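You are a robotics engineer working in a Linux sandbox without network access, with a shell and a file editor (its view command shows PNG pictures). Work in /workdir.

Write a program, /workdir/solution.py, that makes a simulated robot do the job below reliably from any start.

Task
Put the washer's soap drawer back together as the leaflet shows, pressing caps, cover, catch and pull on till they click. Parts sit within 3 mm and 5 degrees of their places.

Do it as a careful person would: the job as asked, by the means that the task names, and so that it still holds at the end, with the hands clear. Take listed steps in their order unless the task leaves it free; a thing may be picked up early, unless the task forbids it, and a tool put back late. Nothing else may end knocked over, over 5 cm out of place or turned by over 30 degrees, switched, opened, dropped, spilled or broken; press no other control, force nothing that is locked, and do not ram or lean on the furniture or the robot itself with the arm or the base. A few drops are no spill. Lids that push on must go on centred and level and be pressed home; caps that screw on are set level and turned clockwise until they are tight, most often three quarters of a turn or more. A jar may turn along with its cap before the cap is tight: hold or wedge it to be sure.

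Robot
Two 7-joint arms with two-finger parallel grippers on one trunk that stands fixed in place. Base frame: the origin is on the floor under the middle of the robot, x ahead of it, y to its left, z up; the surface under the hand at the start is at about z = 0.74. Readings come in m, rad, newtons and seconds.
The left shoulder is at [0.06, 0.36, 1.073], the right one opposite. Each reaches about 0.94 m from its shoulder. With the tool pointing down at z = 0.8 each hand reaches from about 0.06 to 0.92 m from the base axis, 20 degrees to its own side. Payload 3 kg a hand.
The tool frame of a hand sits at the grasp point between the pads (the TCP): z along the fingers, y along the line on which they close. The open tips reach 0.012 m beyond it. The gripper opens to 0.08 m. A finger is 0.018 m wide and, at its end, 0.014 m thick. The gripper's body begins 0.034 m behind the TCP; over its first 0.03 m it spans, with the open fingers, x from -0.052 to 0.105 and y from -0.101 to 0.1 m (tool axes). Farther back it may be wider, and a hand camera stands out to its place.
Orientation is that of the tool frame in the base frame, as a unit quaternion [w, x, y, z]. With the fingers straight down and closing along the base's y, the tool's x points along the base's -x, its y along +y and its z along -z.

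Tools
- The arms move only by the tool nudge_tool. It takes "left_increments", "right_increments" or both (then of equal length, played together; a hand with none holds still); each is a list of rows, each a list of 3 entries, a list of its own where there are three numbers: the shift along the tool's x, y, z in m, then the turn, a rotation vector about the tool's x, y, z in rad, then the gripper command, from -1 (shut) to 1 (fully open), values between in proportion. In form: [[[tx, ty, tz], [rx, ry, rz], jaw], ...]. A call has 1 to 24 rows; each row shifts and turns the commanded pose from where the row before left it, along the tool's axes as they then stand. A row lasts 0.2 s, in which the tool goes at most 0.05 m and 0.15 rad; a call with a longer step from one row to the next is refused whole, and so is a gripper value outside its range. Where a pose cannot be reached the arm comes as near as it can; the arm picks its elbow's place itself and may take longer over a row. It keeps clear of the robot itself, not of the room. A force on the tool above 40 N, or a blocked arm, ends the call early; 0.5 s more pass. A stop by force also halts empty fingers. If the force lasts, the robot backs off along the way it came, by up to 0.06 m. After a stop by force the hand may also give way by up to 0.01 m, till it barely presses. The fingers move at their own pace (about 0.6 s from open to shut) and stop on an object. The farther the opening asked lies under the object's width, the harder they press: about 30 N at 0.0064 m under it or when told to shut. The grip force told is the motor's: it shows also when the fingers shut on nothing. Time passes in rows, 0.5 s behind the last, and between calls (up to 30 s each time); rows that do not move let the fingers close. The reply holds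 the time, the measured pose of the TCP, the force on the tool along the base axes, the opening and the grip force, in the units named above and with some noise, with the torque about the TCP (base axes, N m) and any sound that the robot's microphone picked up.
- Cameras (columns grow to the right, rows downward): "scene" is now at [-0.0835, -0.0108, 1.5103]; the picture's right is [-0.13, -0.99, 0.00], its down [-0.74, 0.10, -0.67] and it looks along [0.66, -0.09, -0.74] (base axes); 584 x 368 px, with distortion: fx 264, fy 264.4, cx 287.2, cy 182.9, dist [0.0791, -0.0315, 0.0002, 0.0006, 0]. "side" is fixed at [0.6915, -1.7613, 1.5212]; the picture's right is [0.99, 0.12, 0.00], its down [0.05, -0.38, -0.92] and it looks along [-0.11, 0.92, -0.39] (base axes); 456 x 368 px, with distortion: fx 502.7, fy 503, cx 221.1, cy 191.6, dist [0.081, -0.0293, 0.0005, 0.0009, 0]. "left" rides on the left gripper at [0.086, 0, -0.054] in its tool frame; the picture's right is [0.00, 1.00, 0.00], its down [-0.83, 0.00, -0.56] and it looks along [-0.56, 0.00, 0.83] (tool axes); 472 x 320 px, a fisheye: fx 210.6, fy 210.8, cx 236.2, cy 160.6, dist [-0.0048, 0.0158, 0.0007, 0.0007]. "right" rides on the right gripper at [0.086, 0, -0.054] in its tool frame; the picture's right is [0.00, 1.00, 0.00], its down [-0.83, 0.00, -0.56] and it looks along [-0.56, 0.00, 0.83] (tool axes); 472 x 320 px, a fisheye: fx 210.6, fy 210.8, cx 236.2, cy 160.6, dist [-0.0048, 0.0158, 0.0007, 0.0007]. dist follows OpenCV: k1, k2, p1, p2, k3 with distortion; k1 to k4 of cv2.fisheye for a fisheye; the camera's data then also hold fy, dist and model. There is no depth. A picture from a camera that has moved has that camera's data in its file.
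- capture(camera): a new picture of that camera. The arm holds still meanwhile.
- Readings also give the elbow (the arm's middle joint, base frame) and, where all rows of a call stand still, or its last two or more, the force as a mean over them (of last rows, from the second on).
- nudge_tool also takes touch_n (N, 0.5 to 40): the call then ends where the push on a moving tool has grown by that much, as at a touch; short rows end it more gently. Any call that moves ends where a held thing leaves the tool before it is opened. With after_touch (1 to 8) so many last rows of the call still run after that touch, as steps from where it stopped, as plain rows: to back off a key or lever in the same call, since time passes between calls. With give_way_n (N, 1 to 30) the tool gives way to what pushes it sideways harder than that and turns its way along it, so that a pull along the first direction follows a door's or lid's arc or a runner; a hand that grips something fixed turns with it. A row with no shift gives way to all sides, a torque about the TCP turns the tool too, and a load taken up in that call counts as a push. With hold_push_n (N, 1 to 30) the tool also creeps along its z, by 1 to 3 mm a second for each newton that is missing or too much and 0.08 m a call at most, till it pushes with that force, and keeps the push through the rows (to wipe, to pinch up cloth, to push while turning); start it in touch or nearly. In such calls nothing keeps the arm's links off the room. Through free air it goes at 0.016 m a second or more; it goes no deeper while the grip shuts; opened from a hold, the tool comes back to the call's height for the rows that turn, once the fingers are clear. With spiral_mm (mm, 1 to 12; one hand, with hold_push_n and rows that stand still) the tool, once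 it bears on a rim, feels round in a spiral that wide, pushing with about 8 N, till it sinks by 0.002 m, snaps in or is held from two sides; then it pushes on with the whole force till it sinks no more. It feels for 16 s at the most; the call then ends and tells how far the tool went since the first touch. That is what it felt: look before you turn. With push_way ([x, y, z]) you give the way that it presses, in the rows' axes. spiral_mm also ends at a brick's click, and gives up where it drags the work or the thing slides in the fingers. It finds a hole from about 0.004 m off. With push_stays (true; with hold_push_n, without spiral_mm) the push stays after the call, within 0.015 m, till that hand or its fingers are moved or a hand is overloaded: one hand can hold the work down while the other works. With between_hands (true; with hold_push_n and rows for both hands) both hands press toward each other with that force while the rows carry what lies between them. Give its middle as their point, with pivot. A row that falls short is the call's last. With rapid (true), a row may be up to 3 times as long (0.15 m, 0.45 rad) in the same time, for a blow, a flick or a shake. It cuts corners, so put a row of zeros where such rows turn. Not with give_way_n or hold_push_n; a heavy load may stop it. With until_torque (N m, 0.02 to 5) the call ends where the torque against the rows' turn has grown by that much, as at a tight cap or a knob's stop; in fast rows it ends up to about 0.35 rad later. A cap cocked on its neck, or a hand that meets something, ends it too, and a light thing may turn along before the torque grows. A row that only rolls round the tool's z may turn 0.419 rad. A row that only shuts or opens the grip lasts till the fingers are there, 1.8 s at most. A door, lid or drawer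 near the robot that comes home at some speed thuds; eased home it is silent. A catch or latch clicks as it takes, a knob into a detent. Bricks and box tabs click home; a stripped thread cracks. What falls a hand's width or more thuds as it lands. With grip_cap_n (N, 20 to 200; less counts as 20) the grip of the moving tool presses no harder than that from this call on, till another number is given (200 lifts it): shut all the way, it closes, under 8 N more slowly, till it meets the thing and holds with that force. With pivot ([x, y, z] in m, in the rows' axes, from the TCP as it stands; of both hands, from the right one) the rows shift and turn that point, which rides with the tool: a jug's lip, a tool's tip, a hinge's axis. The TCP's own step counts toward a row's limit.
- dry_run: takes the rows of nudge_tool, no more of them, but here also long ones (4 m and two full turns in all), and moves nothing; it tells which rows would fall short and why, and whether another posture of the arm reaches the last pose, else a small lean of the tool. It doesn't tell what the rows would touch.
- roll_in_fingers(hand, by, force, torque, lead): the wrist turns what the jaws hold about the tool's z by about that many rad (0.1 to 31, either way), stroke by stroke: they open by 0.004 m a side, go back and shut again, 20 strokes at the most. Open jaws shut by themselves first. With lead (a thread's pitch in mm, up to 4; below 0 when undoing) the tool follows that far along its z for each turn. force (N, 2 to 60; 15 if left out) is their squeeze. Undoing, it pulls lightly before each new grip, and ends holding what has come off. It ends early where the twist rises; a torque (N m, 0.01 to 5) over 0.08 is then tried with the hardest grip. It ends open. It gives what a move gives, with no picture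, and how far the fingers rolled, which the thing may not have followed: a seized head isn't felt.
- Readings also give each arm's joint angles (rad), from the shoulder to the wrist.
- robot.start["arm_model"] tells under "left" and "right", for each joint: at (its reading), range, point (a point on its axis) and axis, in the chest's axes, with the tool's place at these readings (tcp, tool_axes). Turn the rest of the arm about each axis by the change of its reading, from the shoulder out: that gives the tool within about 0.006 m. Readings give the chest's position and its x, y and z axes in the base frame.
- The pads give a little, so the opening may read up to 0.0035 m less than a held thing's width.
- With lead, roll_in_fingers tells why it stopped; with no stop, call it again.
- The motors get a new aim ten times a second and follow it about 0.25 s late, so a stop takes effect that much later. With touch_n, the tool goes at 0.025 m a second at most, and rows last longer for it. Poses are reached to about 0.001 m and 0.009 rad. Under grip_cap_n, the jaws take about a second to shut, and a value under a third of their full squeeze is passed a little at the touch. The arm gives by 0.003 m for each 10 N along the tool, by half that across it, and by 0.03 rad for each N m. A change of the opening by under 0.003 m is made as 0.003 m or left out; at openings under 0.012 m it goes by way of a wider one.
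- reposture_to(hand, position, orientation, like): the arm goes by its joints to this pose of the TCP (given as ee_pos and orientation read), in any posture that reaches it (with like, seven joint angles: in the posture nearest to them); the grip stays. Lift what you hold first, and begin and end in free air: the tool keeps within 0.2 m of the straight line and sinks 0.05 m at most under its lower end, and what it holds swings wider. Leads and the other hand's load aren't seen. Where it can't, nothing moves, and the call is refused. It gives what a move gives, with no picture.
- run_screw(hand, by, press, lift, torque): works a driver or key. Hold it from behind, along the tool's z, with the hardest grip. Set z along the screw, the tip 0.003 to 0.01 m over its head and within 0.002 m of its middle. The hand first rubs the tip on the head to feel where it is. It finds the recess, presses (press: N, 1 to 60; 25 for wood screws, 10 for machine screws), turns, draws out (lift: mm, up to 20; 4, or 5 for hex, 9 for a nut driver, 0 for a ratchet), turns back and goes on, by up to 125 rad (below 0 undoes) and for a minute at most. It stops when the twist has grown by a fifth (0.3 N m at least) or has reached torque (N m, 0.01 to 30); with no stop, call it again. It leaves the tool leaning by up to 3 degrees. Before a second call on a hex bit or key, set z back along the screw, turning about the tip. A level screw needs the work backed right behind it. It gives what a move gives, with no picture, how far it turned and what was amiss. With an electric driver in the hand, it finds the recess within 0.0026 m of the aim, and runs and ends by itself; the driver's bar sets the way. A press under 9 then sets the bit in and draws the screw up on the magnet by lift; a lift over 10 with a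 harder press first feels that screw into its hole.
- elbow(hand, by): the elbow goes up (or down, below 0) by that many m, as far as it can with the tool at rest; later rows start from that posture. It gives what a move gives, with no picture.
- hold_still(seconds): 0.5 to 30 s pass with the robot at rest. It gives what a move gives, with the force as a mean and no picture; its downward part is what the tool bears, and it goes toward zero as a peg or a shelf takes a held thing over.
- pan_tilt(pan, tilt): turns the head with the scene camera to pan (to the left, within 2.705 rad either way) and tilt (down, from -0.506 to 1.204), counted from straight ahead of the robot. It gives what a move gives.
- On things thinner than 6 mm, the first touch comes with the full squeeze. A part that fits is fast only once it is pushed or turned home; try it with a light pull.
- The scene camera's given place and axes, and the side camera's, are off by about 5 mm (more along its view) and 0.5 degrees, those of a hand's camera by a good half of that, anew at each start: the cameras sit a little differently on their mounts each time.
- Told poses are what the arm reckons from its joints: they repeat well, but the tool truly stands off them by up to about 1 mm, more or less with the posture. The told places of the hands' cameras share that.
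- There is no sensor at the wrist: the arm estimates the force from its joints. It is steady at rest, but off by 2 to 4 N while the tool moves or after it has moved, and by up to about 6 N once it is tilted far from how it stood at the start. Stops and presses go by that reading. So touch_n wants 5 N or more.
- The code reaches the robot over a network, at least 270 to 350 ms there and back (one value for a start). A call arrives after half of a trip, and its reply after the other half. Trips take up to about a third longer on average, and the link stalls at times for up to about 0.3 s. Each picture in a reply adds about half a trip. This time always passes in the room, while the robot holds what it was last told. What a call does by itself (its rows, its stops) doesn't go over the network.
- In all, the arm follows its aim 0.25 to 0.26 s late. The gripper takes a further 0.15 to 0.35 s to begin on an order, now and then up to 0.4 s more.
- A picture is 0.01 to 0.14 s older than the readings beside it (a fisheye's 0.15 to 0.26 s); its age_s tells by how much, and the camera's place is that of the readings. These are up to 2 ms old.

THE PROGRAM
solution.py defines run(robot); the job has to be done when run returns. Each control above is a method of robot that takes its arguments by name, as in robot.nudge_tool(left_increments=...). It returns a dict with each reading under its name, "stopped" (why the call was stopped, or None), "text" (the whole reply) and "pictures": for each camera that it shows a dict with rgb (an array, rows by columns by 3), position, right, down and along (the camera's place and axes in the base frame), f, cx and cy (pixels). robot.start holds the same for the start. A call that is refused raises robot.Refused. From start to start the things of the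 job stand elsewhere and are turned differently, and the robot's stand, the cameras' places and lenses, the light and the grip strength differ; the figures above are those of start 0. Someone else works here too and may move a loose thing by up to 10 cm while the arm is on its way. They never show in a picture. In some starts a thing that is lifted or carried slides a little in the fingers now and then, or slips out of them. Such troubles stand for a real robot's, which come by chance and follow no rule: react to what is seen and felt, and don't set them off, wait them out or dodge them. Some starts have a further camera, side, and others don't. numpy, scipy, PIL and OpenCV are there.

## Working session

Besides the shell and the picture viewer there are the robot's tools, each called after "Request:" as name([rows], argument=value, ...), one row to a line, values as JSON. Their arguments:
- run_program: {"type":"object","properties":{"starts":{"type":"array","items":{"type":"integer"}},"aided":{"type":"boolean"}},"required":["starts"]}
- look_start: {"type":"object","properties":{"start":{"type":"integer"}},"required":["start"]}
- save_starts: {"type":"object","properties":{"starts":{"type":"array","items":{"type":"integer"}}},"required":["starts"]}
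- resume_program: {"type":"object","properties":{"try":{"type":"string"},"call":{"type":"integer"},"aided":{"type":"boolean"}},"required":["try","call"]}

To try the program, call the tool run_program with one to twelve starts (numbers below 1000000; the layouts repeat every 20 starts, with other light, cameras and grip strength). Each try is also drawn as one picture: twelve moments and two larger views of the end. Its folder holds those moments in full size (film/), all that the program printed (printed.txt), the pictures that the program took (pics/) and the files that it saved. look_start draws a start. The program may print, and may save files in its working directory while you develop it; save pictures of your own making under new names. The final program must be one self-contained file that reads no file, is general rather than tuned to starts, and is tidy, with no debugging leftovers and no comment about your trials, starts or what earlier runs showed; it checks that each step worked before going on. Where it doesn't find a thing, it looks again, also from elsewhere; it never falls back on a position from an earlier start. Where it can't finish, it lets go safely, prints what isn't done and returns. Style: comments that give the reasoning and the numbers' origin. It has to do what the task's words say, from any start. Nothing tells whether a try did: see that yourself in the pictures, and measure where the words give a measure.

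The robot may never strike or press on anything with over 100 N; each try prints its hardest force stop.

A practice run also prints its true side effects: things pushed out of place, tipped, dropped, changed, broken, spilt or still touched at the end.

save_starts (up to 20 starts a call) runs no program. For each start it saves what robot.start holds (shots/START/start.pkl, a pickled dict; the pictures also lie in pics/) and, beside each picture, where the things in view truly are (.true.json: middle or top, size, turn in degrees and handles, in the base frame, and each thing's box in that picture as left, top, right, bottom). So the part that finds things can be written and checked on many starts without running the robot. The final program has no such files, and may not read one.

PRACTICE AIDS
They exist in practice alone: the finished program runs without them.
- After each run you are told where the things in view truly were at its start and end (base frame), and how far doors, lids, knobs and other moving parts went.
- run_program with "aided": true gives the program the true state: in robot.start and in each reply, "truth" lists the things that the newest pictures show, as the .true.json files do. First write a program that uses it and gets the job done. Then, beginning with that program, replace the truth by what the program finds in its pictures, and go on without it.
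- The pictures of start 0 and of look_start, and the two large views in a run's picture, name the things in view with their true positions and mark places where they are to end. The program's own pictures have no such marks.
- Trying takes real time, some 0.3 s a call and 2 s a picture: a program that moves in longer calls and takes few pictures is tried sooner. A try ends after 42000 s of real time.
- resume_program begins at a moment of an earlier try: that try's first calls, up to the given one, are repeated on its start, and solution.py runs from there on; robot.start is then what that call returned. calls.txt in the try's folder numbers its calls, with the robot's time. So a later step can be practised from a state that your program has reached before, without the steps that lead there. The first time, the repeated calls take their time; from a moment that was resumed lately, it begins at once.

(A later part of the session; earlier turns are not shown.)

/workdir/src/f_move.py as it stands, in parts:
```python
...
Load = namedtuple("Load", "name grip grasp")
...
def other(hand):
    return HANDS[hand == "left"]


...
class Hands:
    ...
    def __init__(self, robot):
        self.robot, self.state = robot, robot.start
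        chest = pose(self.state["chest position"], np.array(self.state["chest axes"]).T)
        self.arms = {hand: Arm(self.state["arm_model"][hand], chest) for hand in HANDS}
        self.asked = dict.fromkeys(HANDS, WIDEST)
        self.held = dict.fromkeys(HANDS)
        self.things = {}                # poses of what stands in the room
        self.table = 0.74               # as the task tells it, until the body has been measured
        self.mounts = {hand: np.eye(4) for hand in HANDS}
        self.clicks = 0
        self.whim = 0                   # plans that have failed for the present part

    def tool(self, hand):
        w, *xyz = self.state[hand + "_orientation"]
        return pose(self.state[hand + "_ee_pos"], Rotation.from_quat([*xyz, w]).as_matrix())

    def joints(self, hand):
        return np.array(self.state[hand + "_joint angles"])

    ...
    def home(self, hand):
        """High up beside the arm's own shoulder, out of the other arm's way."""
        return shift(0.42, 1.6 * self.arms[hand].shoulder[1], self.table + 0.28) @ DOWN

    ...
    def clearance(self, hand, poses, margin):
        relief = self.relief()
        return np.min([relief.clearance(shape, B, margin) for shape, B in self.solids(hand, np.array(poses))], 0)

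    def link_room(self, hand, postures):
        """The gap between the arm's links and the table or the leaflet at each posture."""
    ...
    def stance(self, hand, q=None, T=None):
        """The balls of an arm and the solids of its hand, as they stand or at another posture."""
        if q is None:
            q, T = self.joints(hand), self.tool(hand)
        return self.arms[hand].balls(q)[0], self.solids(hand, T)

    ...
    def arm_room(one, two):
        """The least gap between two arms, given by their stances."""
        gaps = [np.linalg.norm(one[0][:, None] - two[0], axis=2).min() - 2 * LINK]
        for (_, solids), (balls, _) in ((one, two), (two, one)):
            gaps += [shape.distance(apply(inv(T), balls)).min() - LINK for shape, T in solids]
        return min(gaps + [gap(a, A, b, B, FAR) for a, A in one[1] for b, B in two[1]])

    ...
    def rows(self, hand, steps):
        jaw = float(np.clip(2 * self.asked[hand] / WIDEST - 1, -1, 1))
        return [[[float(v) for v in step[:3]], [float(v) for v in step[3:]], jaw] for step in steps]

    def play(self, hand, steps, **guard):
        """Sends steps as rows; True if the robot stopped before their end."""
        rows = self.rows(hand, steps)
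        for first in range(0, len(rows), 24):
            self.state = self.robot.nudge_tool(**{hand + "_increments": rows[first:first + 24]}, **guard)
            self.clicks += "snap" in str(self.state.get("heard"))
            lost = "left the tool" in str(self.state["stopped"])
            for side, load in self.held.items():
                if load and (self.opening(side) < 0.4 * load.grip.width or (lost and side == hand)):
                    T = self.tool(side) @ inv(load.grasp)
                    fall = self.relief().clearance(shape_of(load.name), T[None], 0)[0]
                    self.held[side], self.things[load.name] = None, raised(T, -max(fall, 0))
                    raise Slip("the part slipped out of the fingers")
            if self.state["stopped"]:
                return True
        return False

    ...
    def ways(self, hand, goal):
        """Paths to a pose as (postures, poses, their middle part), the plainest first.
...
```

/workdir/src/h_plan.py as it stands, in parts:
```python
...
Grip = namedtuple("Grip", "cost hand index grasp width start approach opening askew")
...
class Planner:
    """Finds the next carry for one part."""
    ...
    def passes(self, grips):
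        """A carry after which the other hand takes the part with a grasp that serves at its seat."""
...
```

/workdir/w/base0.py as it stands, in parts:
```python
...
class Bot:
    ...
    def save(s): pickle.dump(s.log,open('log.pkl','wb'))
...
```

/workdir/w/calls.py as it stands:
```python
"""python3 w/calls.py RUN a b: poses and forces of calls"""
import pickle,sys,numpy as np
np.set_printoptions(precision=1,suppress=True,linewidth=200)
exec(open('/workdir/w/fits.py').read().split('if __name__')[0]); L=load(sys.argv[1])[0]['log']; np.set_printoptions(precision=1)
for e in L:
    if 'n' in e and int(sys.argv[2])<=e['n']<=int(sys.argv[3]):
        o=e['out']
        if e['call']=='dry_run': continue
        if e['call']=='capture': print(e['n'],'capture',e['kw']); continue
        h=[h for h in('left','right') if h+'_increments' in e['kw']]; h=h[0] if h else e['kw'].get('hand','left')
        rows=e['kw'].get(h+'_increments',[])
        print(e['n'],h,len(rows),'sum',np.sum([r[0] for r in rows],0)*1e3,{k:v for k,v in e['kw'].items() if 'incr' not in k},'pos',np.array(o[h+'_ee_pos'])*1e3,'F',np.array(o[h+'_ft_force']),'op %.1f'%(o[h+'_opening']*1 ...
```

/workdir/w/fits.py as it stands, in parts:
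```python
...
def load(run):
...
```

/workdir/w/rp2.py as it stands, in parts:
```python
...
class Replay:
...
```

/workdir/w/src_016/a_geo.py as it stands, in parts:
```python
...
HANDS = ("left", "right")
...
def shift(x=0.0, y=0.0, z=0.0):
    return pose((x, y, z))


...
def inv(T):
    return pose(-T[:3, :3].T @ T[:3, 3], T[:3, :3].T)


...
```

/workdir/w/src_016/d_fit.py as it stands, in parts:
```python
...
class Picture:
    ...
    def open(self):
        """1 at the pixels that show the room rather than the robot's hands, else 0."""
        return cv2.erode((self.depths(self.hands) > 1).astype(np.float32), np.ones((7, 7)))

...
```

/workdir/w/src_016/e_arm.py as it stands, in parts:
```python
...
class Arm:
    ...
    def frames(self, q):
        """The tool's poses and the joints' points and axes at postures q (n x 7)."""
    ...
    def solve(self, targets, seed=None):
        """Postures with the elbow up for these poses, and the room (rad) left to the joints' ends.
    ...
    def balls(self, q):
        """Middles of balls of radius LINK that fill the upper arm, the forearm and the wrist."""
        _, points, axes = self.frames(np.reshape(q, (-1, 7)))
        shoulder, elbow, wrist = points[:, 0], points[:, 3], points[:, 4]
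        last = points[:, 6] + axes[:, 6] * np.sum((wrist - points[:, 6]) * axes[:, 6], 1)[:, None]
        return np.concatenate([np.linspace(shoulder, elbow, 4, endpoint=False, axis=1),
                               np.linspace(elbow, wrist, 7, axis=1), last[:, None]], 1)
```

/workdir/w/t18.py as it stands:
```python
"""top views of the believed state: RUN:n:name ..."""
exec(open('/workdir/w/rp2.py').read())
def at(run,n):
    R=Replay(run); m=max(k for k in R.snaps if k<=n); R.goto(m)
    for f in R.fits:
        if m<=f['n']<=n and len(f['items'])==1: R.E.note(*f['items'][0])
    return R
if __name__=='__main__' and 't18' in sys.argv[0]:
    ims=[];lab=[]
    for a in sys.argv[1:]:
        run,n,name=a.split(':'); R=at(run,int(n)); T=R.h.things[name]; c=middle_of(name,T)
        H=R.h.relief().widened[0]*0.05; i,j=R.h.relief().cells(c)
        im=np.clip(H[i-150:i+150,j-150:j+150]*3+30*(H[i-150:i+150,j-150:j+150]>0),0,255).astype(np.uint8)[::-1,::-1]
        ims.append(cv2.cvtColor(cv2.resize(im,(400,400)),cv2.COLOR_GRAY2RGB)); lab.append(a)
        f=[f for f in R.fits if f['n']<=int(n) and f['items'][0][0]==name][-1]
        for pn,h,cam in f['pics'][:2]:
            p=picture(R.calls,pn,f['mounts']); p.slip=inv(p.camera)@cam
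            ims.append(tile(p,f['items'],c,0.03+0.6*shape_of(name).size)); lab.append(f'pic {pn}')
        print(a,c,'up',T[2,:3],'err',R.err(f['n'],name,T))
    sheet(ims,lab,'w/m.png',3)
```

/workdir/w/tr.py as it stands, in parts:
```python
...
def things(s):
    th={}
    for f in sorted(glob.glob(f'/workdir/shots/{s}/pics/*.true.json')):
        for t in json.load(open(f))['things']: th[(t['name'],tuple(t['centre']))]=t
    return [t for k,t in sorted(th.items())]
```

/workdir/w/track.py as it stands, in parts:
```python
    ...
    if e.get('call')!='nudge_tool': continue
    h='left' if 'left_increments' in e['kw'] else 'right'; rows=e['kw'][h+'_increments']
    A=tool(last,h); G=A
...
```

```bash
cd /workdir && sed -n '/\[1171\] CARRY/,+12p' runs/017_start176/out.txt | cut -c1-200; python3 w/calls.py 017_start176 1171 1184 | cut -c1-150;  sed -n '/\[468\] CARRY/,+60p' runs/017_start168/out.txt | grep -v survey | cut -c1-220 | head -44; grep -A1 "958\]" runs/017_start179/out.txt | cut -c1-250
```

```text
[1171] CARRY panel right pitch 0>23 pass askew True width 71 open 80 t=2211
  [1179] in fingers 0.36 off nominal [ 0.8  1.6 -0.4 -1.9 -0.5 -1.8] err [1.5 0.4 3.8]
  [1179] hand_over fit panel moved [-2.   1.3 -0.5 -0.1  0.3 -0.6] sup [0.2  0.52] [155 205] err [-0.7  0.5  4.2]
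  [1182] close True 21.3 of 20.0
[1184] TROUBLE no clear way in follow<_drop_follow<park<hand_over
[1184] TROUBLE no clear way in follow<_drop_follow<park<survey
[1184] TROUBLE no clear way in follow<_drop_follow<park<survey
[1184] TROUBLE no clear way in follow<_drop_follow<park<survey
[1184] TROUBLE no clear way in follow<_drop_follow<park<survey
[1184] TROUBLE no clear way in follow<_drop_follow<park<survey
[1184] TROUBLE no clear way in follow<_drop_follow<park<survey
[1184] TROUBLE no clear way in follow<_drop_follow<park<survey
[1184] FAILED panel t=2252
1171 right 3 sum [ -0.2   4.5 -29.7] {} pos [ 708.1 -493.5  801.4] F [ 1.7  0.4 -1.2] op 72.6  
1173 right 24 sum [-324.   361.4 -364.4] {} pos [472.8  43.  947.8] F [ 0.9 -1.8 -2.8] op 72.6  
1174 left 1 sum [0. 0. 0.] {} pos [ 419.5  575.4 1022.4] F [-0.5 -0.7 -0.8] op 39.9  
1176 left 19 sum [-429.3 -453.2  134.2] {} pos [ 580.5   61.4 1063. ] F [-1.2 -1.2 -1. ] op 39.9  
1177 left 5 sum [-0.2 -1.5 56. ] {} pos [ 550.4   37.4 1022. ] F [ 0.5 -0.1  0.8] op 39.9  
1178 capture {'camera': 'right'}
1179 capture {'camera': 'left'}
1180 left 1 sum [ 2.2  0.6 10.6] {} pos [ 544.5   34.3 1014.1] F [-0.1  1.7 -1.4] op 39.9  
1181 left 8 sum [ 0.6  0.5 35.4] {'touch_n': 6} pos [526.1  19.  987.8] F [ 0.7  0.8 -0.5] op 39.9  
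1182 left 1 sum [0. 0. 0.] {} pos [526.9  19.4 987.2] F [ 3.4  2.2 -0.8] op 21.3  
1183 right 1 sum [0. 0. 0.] {} pos [472.  43. 949.] F [-0.6 -0.4 -2.1] op 80.2  
1184 right 9 sum [   0.    0. -100.] {} pos [ 400.1   20.3 1011.8] F [ 1.  -0.4 -1.3] op 80.2  
[468] CARRY cover left pitch 11>76 pass askew False width 55 open 79 t=869
  [477] in fingers 0.85 off nominal [ 5.7 -0.  -1.4  1.1  0.4 -0.5] err [-0.1 -7.8  7.4]
  [477] hand_over fit cover moved [-0.1  1.3 -0.3  1.5  0.1 -0. ] sup [0.   0.93] [  0 180] err [-0.9 -7.2  7.4]
  [481] close False 26.9 of 7.0
[481] TROUBLE the other hand missed the part in hand_over<advance<fit_part<_go_on
[511] CARRY cover left pitch 11>76 pass askew False width 55 open 79 t=945
  [521] in fingers 0.86 off nominal [ 4.8  0.1 -0.6  0.7 -4.1 -0. ] err [-1.1 -7.6  5.4]
  [521] hand_over fit cover moved [-0.3  1.   0.   0.9  0.   0.1] sup [0.   0.95] [  0 167] err [-2.  -7.4  5.3]
  [525] close False 26.9 of 7.0
[525] TROUBLE the other hand missed the part in hand_over<advance<fit_part<_go_on
[555] CARRY cover left pitch 11>-11 table askew False width 55 open 79 t=1034
  [560] SHORT ['left hand out of reach, approached as far as the arm can: row 3 (row 3: joint 1 at its end (1 is at the shoulder); short by 0.029 m and 0.087 rad)']
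  [561] SHORT ['left hand out of reach, approached as far as the arm can: row 1 (row 1: joint 1 at its end (1 is at the shoulder); short by 0.011 m and 0.035 rad)']
[561] TROUBLE the hand fell short of its goal in follow<_drop_follow<travel<put_down
  [579] heard thud
  [579] STOP stopped in row 16 (left hand): the held thing left the tool; the commanded pose is now the measured one
[579] TROUBLE the part slipped out of the fingers in play<follow<_drop_follow<park
  [580] heard thud
  [612] fit_body fit body moved [-0.4  1.1 -0.1 -0.  -0.   0.5] sup [0.81 0.87] [ 740 1200] err [-1.2  0.9  0.9]
  [612] fit_body fit body moved [-3.4  1.1 -0.1 -0.  -0.   0.5] sup [0.8  0.86] [ 748 1212] err [-1.2  0.8  0.9]
  [612] fit_body fit body moved [ 2.5  1.1 -0.1 -0.  -0.   0.5] sup [0.81 0.87] [ 736 1194] err [-1.3  0.8  0.9]
  [612] fit_body fit body moved [-0.5 -1.8 -0.1 -0.  -0.   0.5] sup [0.81 0.87] [ 740 1205] err [-1.2  0.9  0.9]
  [612] fit_body fit body moved [-0.7  2.3 -0.2  0.1 -0.   0.1] sup [0.81 0.48] [ 737 1202] err [-1.6 -1.1  0.8]
  [612] locate body 0.00/0.00 moved 1.3 up [ 0. -0.  1.] err [-1.3  0.8  0.9]
  [619] HUNT cover 0.04 up [ 0.06  0.89 -0.46] z 37 err [-474.3 -698.2  765.5] t=1217
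[619] TROUBLE the cover is not where it was in miss<accept<_acc<inspect
  [653] fit_body fit body moved [-0.1  1.4  0.  -0.  -0.   0.5] sup [0.8  0.86] [ 948 1162] err [-1.   1.1  1. ]
  [653] fit_body fit body moved [-3.   1.4  0.  -0.  -0.   0.5] sup [0.8  0.85] [ 958 1172] err [-0.9  1.1  1. ]
  [653] fit_body fit body moved [ 2.8  1.4  0.  -0.  -0.   0.5] sup [0.8  0.86] [ 942 1153] err [-1.1  1.1  1. ]
  [653] fit_body fit body moved [-0.1 -1.6  0.  -0.  -0.   0.5] sup [0.8  0.86] [ 947 1160] err [-1.   1.2  1. ]
  [653] fit_body fit body moved [-0.2  3.6 -0.1  0.  -0.   0.5] sup [0.8  0.53] [ 940 1160] err [-1.2  0.3  0.9]
  [653] locate body 0.00/0.00 moved 1.5 up [ 0. -0.  1.] err [-1.   1.2  1. ]
  [659] HUNT cover 0.03 up [ 0.06  0.45 -0.89] z 28 err [-475.2 -694.6  756.3] t=1302
[659] TROUBLE the cover is not where it was in miss<accept<_acc<inspect
  [694] fit_body fit body moved [-0.3  0.3 -0.2 -0.  -0.   0.4] sup [0.78 0.86] [ 948 1193] err [-1.1  0.6  0.8]
  [694] fit_body fit body moved [-3.2  0.3 -0.2 -0.  -0.   0.4] sup [0.77 0.85] [ 962 1204] err [-1.   0.6  0.8]
  [694] fit_body fit body moved [ 2.7  0.4 -0.2 -0.  -0.   0.4] sup [0.78 0.86] [ 947 1184] err [-1.   0.6  0.8]
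  [694] fit_body fit body moved [-0.3 -2.6 -0.2 -0.  -0.   0.4] sup [0.78 0.86] [ 945 1185] err [-1.1  0.6  0.8]
  [694] fit_body fit body moved [-0.3  3.3 -0.2 -0.  -0.   0.4] sup [0.77 0.85] [ 952 1193] err [-1.   0.5  0.8]
  [694] locate body 0.00/0.00 moved 0.7 up [ 0. -0.  1.] err [-1.1  0.6  0.8]
  [700] HUNT cover 0.23 up [-0.   -1.    0.08] z 12 err [-466.5 -720.   739.8] t=1388
[700] TROUBLE the cover is not where it was in miss<accept<_acc<inspect
  [735] fit_body fit body moved [-0.2  0.7 -0.1 -0.  -0.   0.5] sup [0.79 0.87] [ 944 1197] err [-1.2  0.4  0.9]
  [735] fit_body fit body moved [-3.2  0.7 -0.1 -0.  -0.   0.5] sup [0.77 0.86] [ 961 1203] err [-1.2  0.4  0.9]
  [958] STOP stopped in row 13 (left hand): the arm was blocked (arm near the robot's body); the commanded pose is now the measured one
[958] TROUBLE the hand was stopped on its way in follow<_drop_follow<watch<align
[988] survey leaflet:0.93/0.00 body:0.89/0.00
```

```bash
cd /workdir && sed -n '/\[442\] TROUBLE/,/\[468\] CARRY/p' runs/017_start168/out.txt | grep -v fit_body | cut -c1-200; sed -i "s/if who in('judge','in_fingers','fit_body') or/if who in('judge','in_fingers','fit_body','g') or/" w/dlog.py; grep -n "_getframe(2)" w/dlog.py; python3 w/fits.py 017_start168 455 477::0
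```

```text
[442] TROUBLE the part slipped out of the fingers in play<jaws<_drop_follow<travel
  [449] locate body 0.00/0.00 moved 2.7 up [ 0. -0.  1.] err [-2.7  0.1  0.8]
  [449] locate cover 0.80/0.48 moved 32.8 up [ 0.42 -0.02 -0.91] err [ 1.7  2.9 -6.6]
  [455] locate body 0.00/0.00 moved 0.3 up [ 0. -0.  1.] err [-2.5  0.3  0.8]
  [455] locate cover 0.93/0.54 moved 0.3 up [ 0.43 -0.03 -0.9 ] err [ 1.4  2.8 -6.5]
[455] pick cover
  [462] pick fit cover moved [ 1.5  0.9  1.1 -0.   0.   0.7] sup [0.91] [221] err [ 3.3  3.7 -6.9]
  [466] sink left 0.1 xy [ 0.4 -0.7] 
  [467] close True 54.7 of 55.0
[468] CARRY cover left pitch 11>76 pass askew False width 55 open 79 t=869
```

View /workdir/w/m.png

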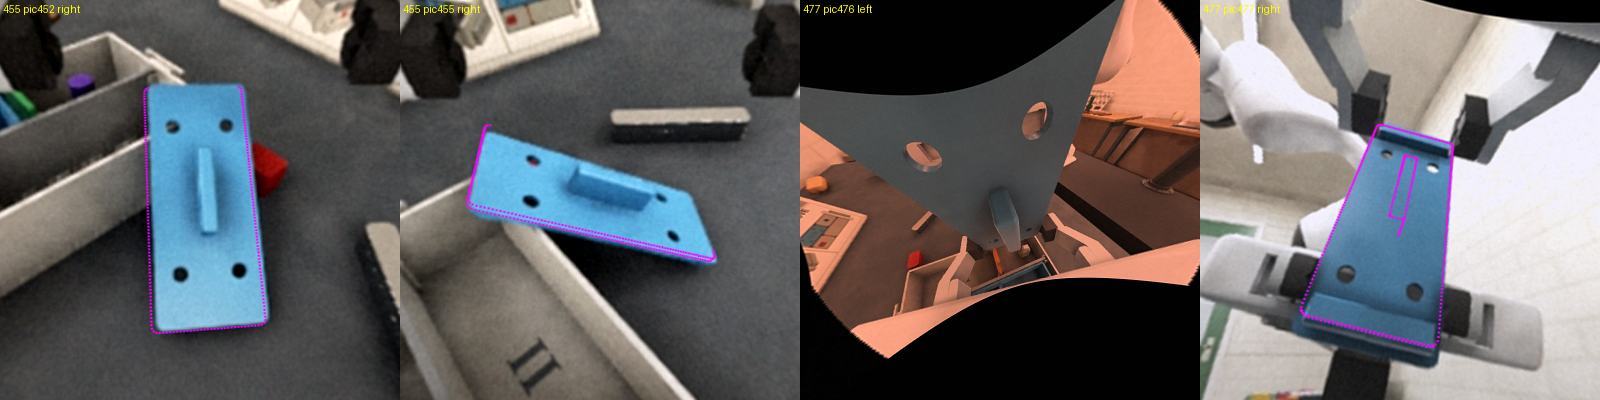

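```bash
cd /workdir && sed -n '/\[140\] TROUBLE/,/\[186\]/p' runs/017_start160/out.txt | grep -v fit_body | cut -c1-200 | head -24; sed -n '/\[827\] TROUBLE/,/\[867\]/p' runs/017_start170/out.txt | grep -v fit_body | cut -c1-200;  python3 w/fits.py 017_start160 152 168::0; cp w/m.png w/m1.png; python3 w/fits.py 017_start170 854:50; python3 -c "
from PIL import Image
a,b=Image.open('/workdir/w/m1.png'),Image.open('/workdir/w/m.png'); W=Image.new('RGB',(1600,800)); W.paste(a,(0,0)); W.paste(b,(0,400)); W.save('/workdir/w/m.png')"
```

```text
[140] TROUBLE the part slipped out of the fingers in play<jaws<_drop_follow<travel
  [147] locate body 0.00/0.00 moved 0.1 up [0. 0. 1.] err [-1.   0.1 -0.2]
  [147] locate green 0.77/0.19 moved 87.1 up [-0.01  0.01  1.  ] err [-1.2  0.9 -1.2]
  [153] locate green 0.74/0.72 moved 5.9 up [0. 0. 1.] err [1.1 1.1 4.2]
[153] pick green
  [158] pick fit green moved [0.4 3.5 0.2 0.  0.5 0.1] sup [0.89] [164] err [-1.1 -1.6  4.4]
  [162] sink left 0.4 xy [0.3 0.1] 
  [163] close True 3.4 of 3.6
[164] CARRY green left pitch 0>0 seat askew False width 4 open 28 t=347
  [168] in fingers 0.83 off nominal [-1.6  0.3  1.3  0.1  3.7 -0.2] err [-0.2 -0.6  3.4]
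  [168] locate body 0.00/0.00 moved 0.8 up [0. 0. 1.] err [-1.3  0.8 -0.3]
  [175] in fingers 0.65 off nominal [-0.3  0.5  2.3  0.2  0.4  0. ] err [ 0.4 -1.3  2.5]
  [175] relate fit green moved [ 0.  -0.   0.1  0.3  0.   0. ] sup [0.88 0.41] [147 100] err [ 0.3 -1.2  2.6]
  [175] relate fit body moved [-0.1  0.   0.1  0.  -0.   0. ] sup [0.85 0.74] [1169  657] err [-1.2  0.4  0.1]
  [178] in fingers 0.63 off nominal [-0.8  0.5  2.1  0.3  0.6 -0. ] err [-0.1 -1.4  3.2]
  [178] relate fit green moved [0.1 0.1 0.2 0.3 0.  0. ] sup [0.88 0.4 ] [145 111] err [-0.1 -1.4  3.3]
  [178] relate fit body moved [-0.   0.   0.1  0.   0.  -0. ] sup [0.86 0.74] [1164  657] err [-1.2  0.5  0.2]
  [182] sink left 5.2 xy [ 0.7 -1.1] stop
  [191] locate body 0.00/0.00 moved 1.2 up [-0.  0.  1.] err [-1.4 -0.6 -0.2]
  [191] locate green 0.66/0.00 moved 3.8 up [-0.  0.  1.] err [-2.8  0.3  0.5]
  [191] at seat up 3.2 0.3° clicked False presses 0
[191] PRESS green
  [197] sink left 2.0 xy [ 0.1 -0.9] stop
  [206] locate body 0.00/0.00 moved 0.3 up [-0. -0.  1.] err [-1.1 -0.8 -0.2]
[827] TROUBLE the part slipped out of the fingers in play<jaws<_drop_follow<travel
  [834] locate body 0.00/0.00 moved 0.6 up [-0. -0.  1.] err [ 1.4 -1.  -1.1]
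  [841] HUNT catch 0.47 up [-0.11 -0.09  0.99] z 16 err [ 0.1 -0.9 -3.7] t=1662
  [841] locate catch 0.60/0.57 moved 40.3 up [-0.99  0.09  0.05] err [-0.4 -1.2 -0. ]
  [847] locate body 0.00/0.00 moved 0.6 up [0. 0. 1.] err [ 0.9 -1.  -1. ]
  [854] HUNT catch 0.51 up [-1.   -0.01 -0.01] z 18 err [ 0.6 -1.1 -1.7] t=1697
  [854] locate catch 0.60/0.41 moved 0.3 up [-1.    0.08  0.04] err [-0.4 -1.3 -0.3]
[854] pick catch
  [861] pick fit catch moved [-0.7  1.9  1.4  0.9  1.  -0.3] sup [0.66] [112] err [-2.5 -1.7  0.4]
  [865] sink left 0.3 xy [ 0.5 -0.1] 
  [867] close False 79.5 of 20.0Traceback (most recent call last):
  File "/workdir/w/fits.py", line 32, in <module>
    f=[f for f in fits if f['n']==int(n)][int(i or -1)]
      ~~~~~~~~~~~~~~~~~~~~~~~~~~~~~~~~~~~^^^^^^^^^^^^^^
IndexError: list index out of range
```

```bash
cd /workdir && python3 w/fits.py 017_start160 153 168::0; cp w/m.png w/m1.png; python3 w/fits.py 017_start170 854:50; python3 -c "
from PIL import Image
a,b=Image.open('/workdir/w/m1.png'),Image.open('/workdir/w/m.png'); W=Image.new('RGB',(1600,800)); W.paste(a,(0,0)); W.paste(b,(0,400)); W.save('/workdir/w/m.png')"; python3 w/calls.py 017_start170 860 867 | cut -c1-150
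```

```text
860 left 7 sum [ 1.4  3.2 34. ] {'touch_n': 6} pos [533.3 101.5 806.5] F [ 1.2  0.6 -0.4] op 80.0  
861 capture {'camera': 'left'}
862 left 1 sum [-0.1 -2.7 -0.3] {} pos [530.3 101.3 806.4] F [ 2.6  0.9 -0.3] op 80.0  
863 left 4 sum [ 0.5  1.4 15.7] {'touch_n': 6} pos [530.9 100.5 791.4] F [0.8 1.  0.2] op 80.0  
864 left 4 sum [ 1.5  1.  16.4] {'touch_n': 6} pos [530.4 101.  774.5] F [0.9 0.2 0.2] op 80.0  
865 left 3 sum [0.3 0.8 7.5] {'touch_n': 6} pos [531.2 100.8 767.2] F [1.6 0.4 0.6] op 80.0  
866 left 1 sum [0. 0. 0.] {} pos [531.3 101.  767.3] F [1.4 0.1 0.5] op 64.7  
867 left 1 sum [0. 0. 0.] {} pos [531.3 101.1 767.3] F [2.  0.5 0.3] op 79.5  
```

View /workdir/w/m.png

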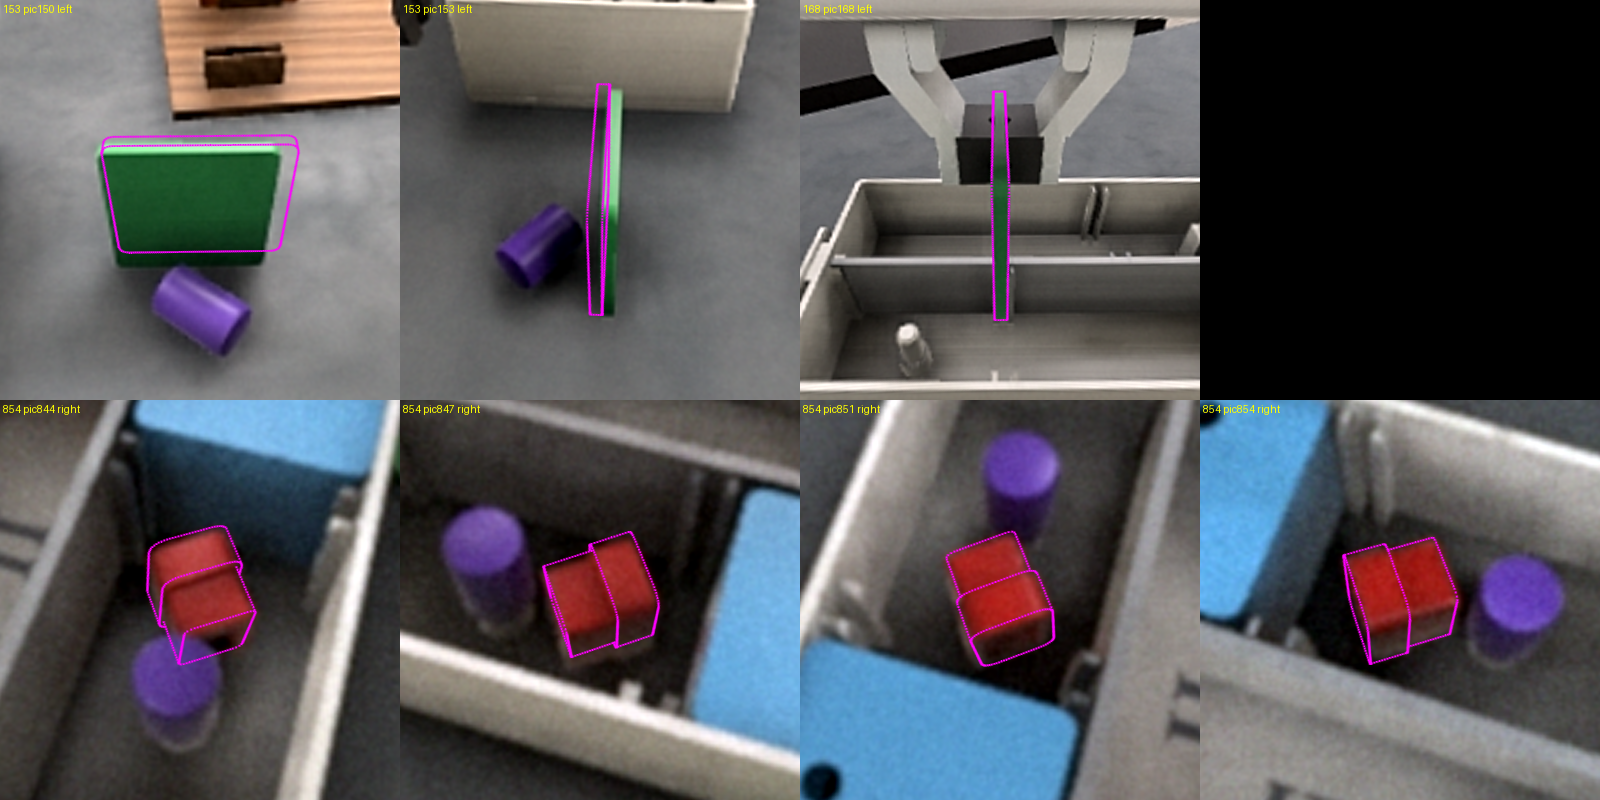

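```bash
cd /workdir && cat > /tmp/d2.py <<'E'
exec(open('/workdir/w/t18.py').read())
import re
for run,ns in (('017_start168',range(553,580)),('017_start155',[]),('016_start155',range(240,247)),('017_start179',range(955,959))):
    if not ns: continue
    D,calls,_=load(run)
    for n in ns:
        e=calls[n]
        if e['call']=='dry_run': print(run,n,'DRY',e['out']['text'][:330].replace('\n',' '))
        elif e['call']=='nudge_tool':
            h='left' if 'left_increments' in e['kw'] else 'right'; print('   ',n,h,len(e['kw'][h+'_increments']),np.array(e['out'][h+'_ee_pos']),np.array(e['out'][h+'_joint angles']))
print(np.array(D['start']['arm_model']['left']['range']).T)
E
python3 /tmp/d2.py; cat runs/01[467]*/out.txt | grep -c " dry "; cat runs/01[467]*/out.txt | grep " dry " | grep -v meet | cut -c1-170 | head
```

```text
017_start168 553 DRY every row is in reach
    554 right 6 [ 0.49 -0.11  0.97] [ 0.82  0.03 -0.33  2.29  0.17  0.93  0.81]
017_start168 556 DRY every row is in reach
    557 right 13 [ 0.42 -0.58  1.02] [ 0.3  -0.48 -0.83  2.54 -0.42  0.98 -0.21]
017_start168 558 DRY every row is in reach
    559 left 24 [ 0.53 -0.05  0.91] [ 2.82 -0.97 -1.9   1.81 -0.86  1.15 -1.18]
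    560 left 9 [ 0.5 -0.1  0.9] [ 2.86 -1.44 -1.6   1.73 -1.3   1.49 -1.13]
    561 left 18 [ 0.5 -0.1  0.9] [ 2.86 -1.48 -1.57  1.73 -1.33  1.52 -1.12]
017_start168 562 DRY every row is in reach
    563 left 24 [0.5  0.29 1.32] [ 1.68 -1.13 -0.7   2.08 -1.11  1.72 -0.26]
    564 left 13 [0.5  0.44 0.97] [ 1.43 -1.16 -1.38  2.32 -1.05  1.56  0.61]
017_start168 566 DRY every row is in reach
    567 left 24 [0.66 0.42 1.17] [ 2.   -0.63 -1.62  1.57 -0.87  1.68  0.4 ]
    568 left 7 [0.73 0.44 0.97] [ 2.21 -1.01 -1.89  1.43 -0.9   1.53  0.34]
017_start168 570 DRY every row is in reach
    571 left 24 [0.48 0.42 1.56] [ 1.18 -0.64 -0.54  1.43 -0.88  1.7   0.29]
    572 left 24 [0.7  0.11 1.11] [ 0.85  0.5  -0.59  1.35  0.11  1.39  0.16]
    573 left 5 [0.73 0.15 0.97] [ 0.66  0.72 -0.52  1.32  0.38  1.35  0.11]
017_start168 575 DRY every row is in reach
    576 left 8 [0.5  0.15 0.97] [ 0.96  0.02 -0.53  2.29  0.09  0.99  0.37]
017_start168 578 DRY every row is in reach
    579 left 16 [0.43 0.57 1.02] [ 0.43 -0.51 -0.92  2.53 -0.47  1.   -0.15]
    240 left 3 [0.81 0.04 0.78] [ 0.8   1.19 -0.54  1.22  0.46  0.48  0.36]
016_start155 241 DRY every row is in reach
    242 left 24 [0.45 0.12 0.85] [ 2.17  1.37 -1.36  2.74 -0.65 -0.57 -0.94]
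    243 left 1 [0.43 0.12 0.85] [ 2.14  1.11 -1.16  2.85 -0.04 -0.57 -1.67]
    244 left 8 [0.43 0.12 0.85] [ 2.14  1.14 -1.17  2.85 -0.07 -0.58 -1.62]
    245 left 16 [0.43 0.12 0.84] [ 2.14  1.17 -1.16  2.84 -0.09 -0.58 -1.58]
    246 left 17 [0.43 0.12 0.83] [ 2.14  1.19 -1.13  2.83 -0.07 -0.57 -1.57]
    955 right 1 [0.47 0.   0.85] [ 1.01  0.36 -0.27  2.24  0.14  0.56 -0.24]
    956 right 6 [0.47 0.   0.83] [ 0.99  0.42 -0.24  2.23  0.17  0.5  -0.26]
017_start179 957 DRY every row is in reach
    958 left 13 [0.41 0.17 0.94] [ 1.39 -0.54 -1.32  2.94 -0.94  0.02 -0.03]
[[-2.86 -1.73 -2.86  0.1  -2.86 -0.58 -3.65]
 [ 2.86  1.73  2.86  3.04  2.86  3.12  2.08]]
19
```

```bash
cd /workdir && cat > /tmp/d3.py <<'E'
exec(open('/workdir/w/t18.py').read())
allr=[]
for run in ['017_start168','016_start155','017_start179','016_start141','017_start176','016_start147']:
    R=Replay(run); rows=[]
    for n,e in R.calls.items():
        if e['call']!='nudge_tool': continue
        hand='left' if 'left_increments' in e['kw'] else 'right'; R.h.state=e['out']
        rows.append((n,hand,R.h.tool(hand),R.h.joints(hand),len(e['kw'][hand+'_increments'])))
    for hand in HANDS:
        L=[r for r in rows if r[1]==hand]; arm=R.h.arms[hand]
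        q,room=arm.solve([r[2] for r in L]); qa=np.array([r[3] for r in L])
        Em,Ea=arm.frames(q)[1][:,3],arm.frames(qa)[1][:,3]; d=np.linalg.norm(Em-Ea,axis=1); dz=(Em-Ea)[:,2]
        print(run,hand,'elbow off pct',np.percentile(d,[50,75,90,97,100]),'dz',np.percentile(dz,[50,75,90,97,100]),'max z',max(r[2][2,3] for r in L))
        print('    ',[(r[0],round(a,2),round(b,2)) for r,a,b in zip(L,d.tolist(),dz.tolist()) if b>0.08][:14])
E
python3 /tmp/d3.py
```

```text
017_start168 left elbow off pct [0.08 0.12 0.15 0.18 0.34] dz [0.01 0.03 0.04 0.06 0.21] max z 1.5551
     [(559, 0.22, 0.09), (560, 0.31, 0.2), (561, 0.32, 0.21), (563, 0.32, 0.11), (564, 0.34, 0.18)]
017_start168 right elbow off pct [0.04 0.09 0.13 0.17 0.44] dz [0.   0.02 0.05 0.06 0.32] max z 1.0686
     [(518, 0.19, 0.18), (519, 0.44, 0.32), (526, 0.12, 0.12), (527, 0.12, 0.12)]
016_start155 left elbow off pct [0.03 0.07 0.1  0.12 0.4 ] dz [0.   0.01 0.02 0.03 0.25] max z 1.0229
     [(242, 0.4, 0.25), (243, 0.34, 0.19), (244, 0.35, 0.2), (245, 0.36, 0.21), (246, 0.36, 0.21), (247, 0.35, 0.2)]
016_start155 right elbow off pct [0.02 0.04 0.06 0.11 0.14] dz [0.   0.   0.01 0.02 0.04] max z 1.0238
     []
017_start179 left elbow off pct [0.06 0.1  0.15 0.22 0.3 ] dz [0.01 0.02 0.05 0.08 0.14] max z 1.5176
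     [(711, 0.25, 0.11), (778, 0.16, 0.08), (781, 0.28, 0.13), (784, 0.23, 0.08), (806, 0.23, 0.08), (846, 0.24, 0.09), (847, 0.18, 0.09), (850, 0.3, 0.14), (853, 0.28, 0.12), (875, 0.25, 0.1), (884, 0.22, 0.08)]
017_start179 right elbow off pct [0.02 0.05 0.07 0.1  0.14] dz [0.   0.   0.01 0.02 0.04] max z 1.0227
     []
016_start141 left elbow off pct [0.08 0.12 0.18 0.2  0.2 ] dz [0.01 0.03 0.06 0.07 0.08] max z 1.022
     []
016_start141 right elbow off pct [0.03 0.09 0.1  0.12 0.12] dz [0.   0.02 0.02 0.03 0.03] max z 1.0236
     []
017_start176 left elbow off pct [0.05 0.1  0.17 0.28 0.32] dz [0.01 0.02 0.05 0.12 0.16] max z 1.5191
     [(365, 0.28, 0.12), (366, 0.3, 0.14), (367, 0.31, 0.15), (368, 0.32, 0.16), (369, 0.32, 0.16), (370, 0.28, 0.12), (371, 0.28, 0.12), (815, 0.21, 0.09), (817, 0.21, 0.09), (818, 0.22, 0.09), (819, 0.21, 0.09), (820, 0.22, 0.09), (821, 0.22, 0.09), (822, 0.22, 0.09)]
017_start176 right elbow off pct [0.06 0.11 0.14 0.2  0.31] dz [0.01 0.02 0.04 0.08 0.16] max z 1.5009
     [(561, 0.25, 0.1), (567, 0.29, 0.14), (1071, 0.24, 0.09), (1072, 0.19, 0.1), (1075, 0.31, 0.16), (1078, 0.26, 0.11), (1088, 0.21, 0.09)]
016_start147 left elbow off pct [0.02 0.04 0.07 0.12 0.18] dz [0.   0.   0.01 0.02 0.05] max z 1.4681
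     []
016_start147 right elbow off pct [0.05 0.06 0.15 0.26 0.34] dz [0.01 0.02 0.04 0.11 0.18] max z 1.5589
     [(851, 0.19, 0.1), (852, 0.17, 0.09), (855, 0.31, 0.16), (858, 0.33, 0.17), (859, 0.33, 0.17), (860, 0.34, 0.18), (861, 0.34, 0.17), (862, 0.34, 0.17), (863, 0.34, 0.17), (865, 0.34, 0.18), (878, 0.23, 0.08), (879, 0.23, 0.08), (880, 0.24, 0.08), (882, 0.24, 0.08)]
```

```bash
cd /workdir && cat > /tmp/d4.py <<'E'
exec(open('/workdir/w/t18.py').read())
for run in sorted(glob.glob('/workdir/runs/01[67]_start*')):
    run=run.split('/')[-1]; R=Replay(run); out=[]
    for n,e in R.calls.items():
        if e['call']!='nudge_tool': continue
        hand='left' if 'left_increments' in e['kw'] else 'right'; R.h.state=e['out']; q=R.h.joints(hand); arm=R.h.arms[hand]
        b=arm.balls(q)[0]; r=np.hypot(b[5:,0],b[5:,1]).min()
        if q[3]>2.78 or r<0.23: out.append(f'{n}:{q[3]:.2f}/{r:.2f}'+('!' if 'block' in str(e['out']['stopped']) else ''))
    print(run,*out[:14])
R=Replay('017_start179'); R.h.state=R.calls[958]['out']; print(R.h.arms['left'].balls(R.h.joints('left'))[0],R.h.tool('left'))
E
python3 /tmp/d4.py
```

```text
016_start141 241:2.86/0.35 242:2.84/0.37 243:2.81/0.38 244:2.80/0.38 245:2.80/0.38 246:2.86/0.35 247:2.86/0.35 252:2.84/0.36 269:1.96/0.05 270:1.93/0.04 271:1.88/0.03 272:1.87/0.03 273:1.87/0.03 274:1.96/0.05
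016_start144 242:2.07/0.19 243:2.17/0.13 244:2.14/0.11 245:2.09/0.11 246:2.08/0.10 247:2.08/0.10 248:2.18/0.13 249:2.18/0.13 254:2.16/0.23 257:2.07/0.18 258:2.07/0.18 259:2.05/0.17 261:2.05/0.17 262:2.04/0.17
016_start146 207:2.99/0.45 265:2.02/0.10 266:1.98/0.10 267:1.95/0.10 268:1.94/0.10 269:1.94/0.10 270:2.01/0.10 271:2.01/0.10 273:1.67/0.22 276:2.05/0.17 291:2.04/0.05 292:2.01/0.04 293:1.97/0.03 294:1.95/0.03
016_start147 78:2.78/0.34 79:2.82/0.28 85:2.80/0.31 86:2.93/0.44 298:2.40/0.23 299:2.40/0.23 300:2.37/0.21 302:2.37/0.21 303:2.36/0.21 304:2.34/0.21 305:2.34/0.21 306:2.34/0.21 307:2.37/0.21 377:2.48/0.20
016_start149 123:2.81/0.30
016_start151 77:2.79/0.29 272:2.34/0.23
016_start152 246:2.51/0.23 247:2.51/0.23 290:2.80/0.37 291:2.80/0.37 644:2.83/0.40
016_start154 374:2.56/0.23 375:2.58/0.21 376:2.58/0.21 377:2.58/0.21 382:2.60/0.20 383:2.53/0.17 384:2.52/0.17 385:2.52/0.17 481:2.79/0.29
016_start155 160:2.86/0.33 242:2.74/0.08 243:2.85/0.09 244:2.85/0.09 245:2.84/0.09 246:2.83/0.09 247:2.85/0.09 348:2.22/0.14 349:2.17/0.13 350:2.11/0.11 351:2.10/0.11 352:2.10/0.11 353:2.21/0.14 354:2.21/0.14
016_start157 72:2.07/0.23 75:2.07/0.23 76:2.06/0.23 86:2.06/0.23 87:2.06/0.23 116:2.19/0.15 119:2.21/0.14 120:2.21/0.14 125:2.19/0.15 129:2.18/0.15 130:2.19/0.15 131:2.15/0.15 132:2.15/0.16 133:2.18/0.15
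016_start158 260:2.87/0.35
017_start160 493:2.52/0.22 494:2.50/0.22 495:2.50/0.22 624:0.85/0.22 634:2.80/0.41 635:2.80/0.41
017_start163 197:2.79/0.34 322:1.89/0.22 323:1.87/0.22 324:1.85/0.22 325:1.84/0.22 326:1.84/0.22 327:1.90/0.22 328:1.90/0.22 330:2.08/0.19 880:2.01/0.21
017_start165 146:1.48/0.18 150:2.29/0.16 198:2.73/0.21 199:2.62/0.18 202:2.61/0.17 203:2.52/0.17 204:2.52/0.17 217:2.96/0.35 262:2.79/0.31 276:2.23/0.19 305:2.80/0.33 308:1.91/0.23 312:1.91/0.23 313:1.91/0.23
017_start168 71:2.00/0.23 72:2.00/0.23 74:2.21/0.20 97:1.99/0.21 98:1.98/0.21 101:1.98/0.20 102:1.97/0.21 107:1.96/0.21 111:1.96/0.21 112:1.95/0.21 113:1.93/0.21 114:1.93/0.21 115:1.96/0.21 116:1.96/0.21
017_start170 82:2.67/0.21 459:2.93/0.49 568:1.75/0.21 598:1.73/0.22 604:1.97/0.20 605:1.96/0.20 606:1.92/0.20 608:1.92/0.20 609:1.91/0.20 610:1.89/0.20 611:1.88/0.21 612:1.88/0.21 613:1.92/0.21 615:1.75/0.10
017_start173 136:1.71/0.20 185:0.85/0.21
017_start176 255:0.94/0.23 365:2.76/0.12 366:2.71/0.10 367:2.67/0.08 368:2.65/0.08 369:2.65/0.08 370:2.75/0.12 371:2.75/0.12 392:2.62/0.21 393:2.57/0.21 394:2.52/0.21 395:2.50/0.21 396:2.50/0.21 397:2.62/0.21
017_start179 547:3.03/0.34 595:2.82/0.37 601:1.57/0.21 602:1.57/0.21 603:1.55/0.21 605:1.55/0.21 606:1.54/0.22 607:1.53/0.21 608:1.51/0.21 609:1.51/0.21 610:1.54/0.21 653:1.57/0.14 654:1.55/0.14 655:1.52/0.15
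[[0.06 0.36 1.07]
 [0.07 0.4  1.14]
 [0.09 0.44 1.21]
 [0.1  0.48 1.28]
 [0.11 0.52 1.35]
 [0.14 0.49 1.31]
 [0.18 0.46 1.26]
 [0.21 0.42 1.21]
 [0.24 0.39 1.16]
 [0.27 0.36 1.11]
 [0.3  0.33 1.07]
 [0.35 0.27 1.12]] [[-0.47  0.83  0.28  0.41]
 [ 0.68  0.55 -0.48  0.17]
 [-0.56 -0.04 -0.83  0.94]
 [ 0.    0.    0.    1.  ]]
```

```bash
cd /workdir && cat > /tmp/d5.py <<'E'
exec(open('/workdir/w/t18.py').read())
def why(h,hand,goal):
    others=h.stance(other(hand)); k=0
    for postures,poses,across in h.ways(hand,goal):
        links=h.link_room(hand,postures); r=np.array([h.arm_room(h.stance(hand,q,T),others) for q,T in zip(postures,poses)])*1e3
        print('  way',k,'clear %.0f links %.0f'%(h.clearance(hand,across,12).min()*1e3,links.min()*1e3),'ends',r[[0,-1]].round(),'min %.0f at %d of %d'%(r.min(),r.argmin(),len(r))); k+=1
        if k>3: break
def sim(run,n0,n1):
    """the pass planned at n0, with the giver as it stood at n1"""
    R=at(run,n0); h=R.h; m=min(k for k in R.snaps if k>n1); p=R.snaps[m]
    h.held={k:v and Load(v[0],Grip(*v[1]),v[2]) for k,v in p['held'].items()}; h.state=R.last[n1]
    giver=[k for k,v in h.held.items() if v][0]; load=h.held[giver]; h.things.pop(load.name,None)
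    return R,h,giver,load
for run,n0,n1 in (('017_start165',100,103),('017_start168',921,925),('017_start168',1014,1017)):
    R,h,giver,load=sim(run,n0,n1); P=Planner(h,load.name); c=P.passes([load.grip]); taker=other(giver)
    print(run,n1,load.name,'giver at',h.tool(giver)[:3,3],h.tool(giver)[:3,2],'planned',(c.end@load.grip.grasp)[:3,3],h.joints(giver),h.arms[giver].solve(h.tool(giver))[0])
    goal=h.tool(giver)@inv(load.grasp)@c.taker.grasp@shift(z=-0.1); print(' goal',goal[:3,3],goal[:3,2],h.arms[taker].solve(goal)); why(h,taker,goal)
R=at('017_start176',1179); h=R.h; h.state=R.last[1184]; h.held={'left':None,'right':None}
print(h.joints('right'),h.joints('left'),h.tool('right')[:3,2]); why(h,'right',h.home('right')); why(h,'left',h.home('left'))
E
python3 /tmp/d5.py
```

```text
017_start165 103 divider giver at [ 0.53 -0.    0.96] [-0.7   0.18 -0.69] planned [ 0.53 -0.    0.96] [-0.12  0.76  0.8   1.54  0.09  1.57 -0.48] [[ 0.48  0.6   0.    1.51  0.5   1.67 -0.76]]
 goal [ 0.4  -0.04  1.04] [ 0.61 -0.36 -0.71] (array([[ 0.7 , -0.18,  0.07,  2.53, -1.45,  0.15, -3.16]]), array([0.49]))
  way 0 clear 222 links 258 ends [30. 30.] min -6 at 65 of 83
  way 1 clear 222 links 258 ends [30. 30.] min -6 at 65 of 83
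  way 2 clear 222 links 258 ends [30. 30.] min -6 at 65 of 83
  way 3 clear 288 links 258 ends [30. 30.] min 19 at 84 of 95Traceback (most recent call last):
  File "/tmp/d5.py", line 15, in <module>
    R,h,giver,load=sim(run,n0,n1); P=Planner(h,load.name); c=P.passes([load.grip]); taker=other(giver)
                   ~~~^^^^^^^^^^^
  File "/tmp/d5.py", line 10, in sim
    R=at(run,n0); h=R.h; m=min(k for k in R.snaps if k>n1); p=R.snaps[m]
  File "<string>", line 4, in at
  File "<string>", line 5, in __init__
TypeError: 'Load' object is not callable
```

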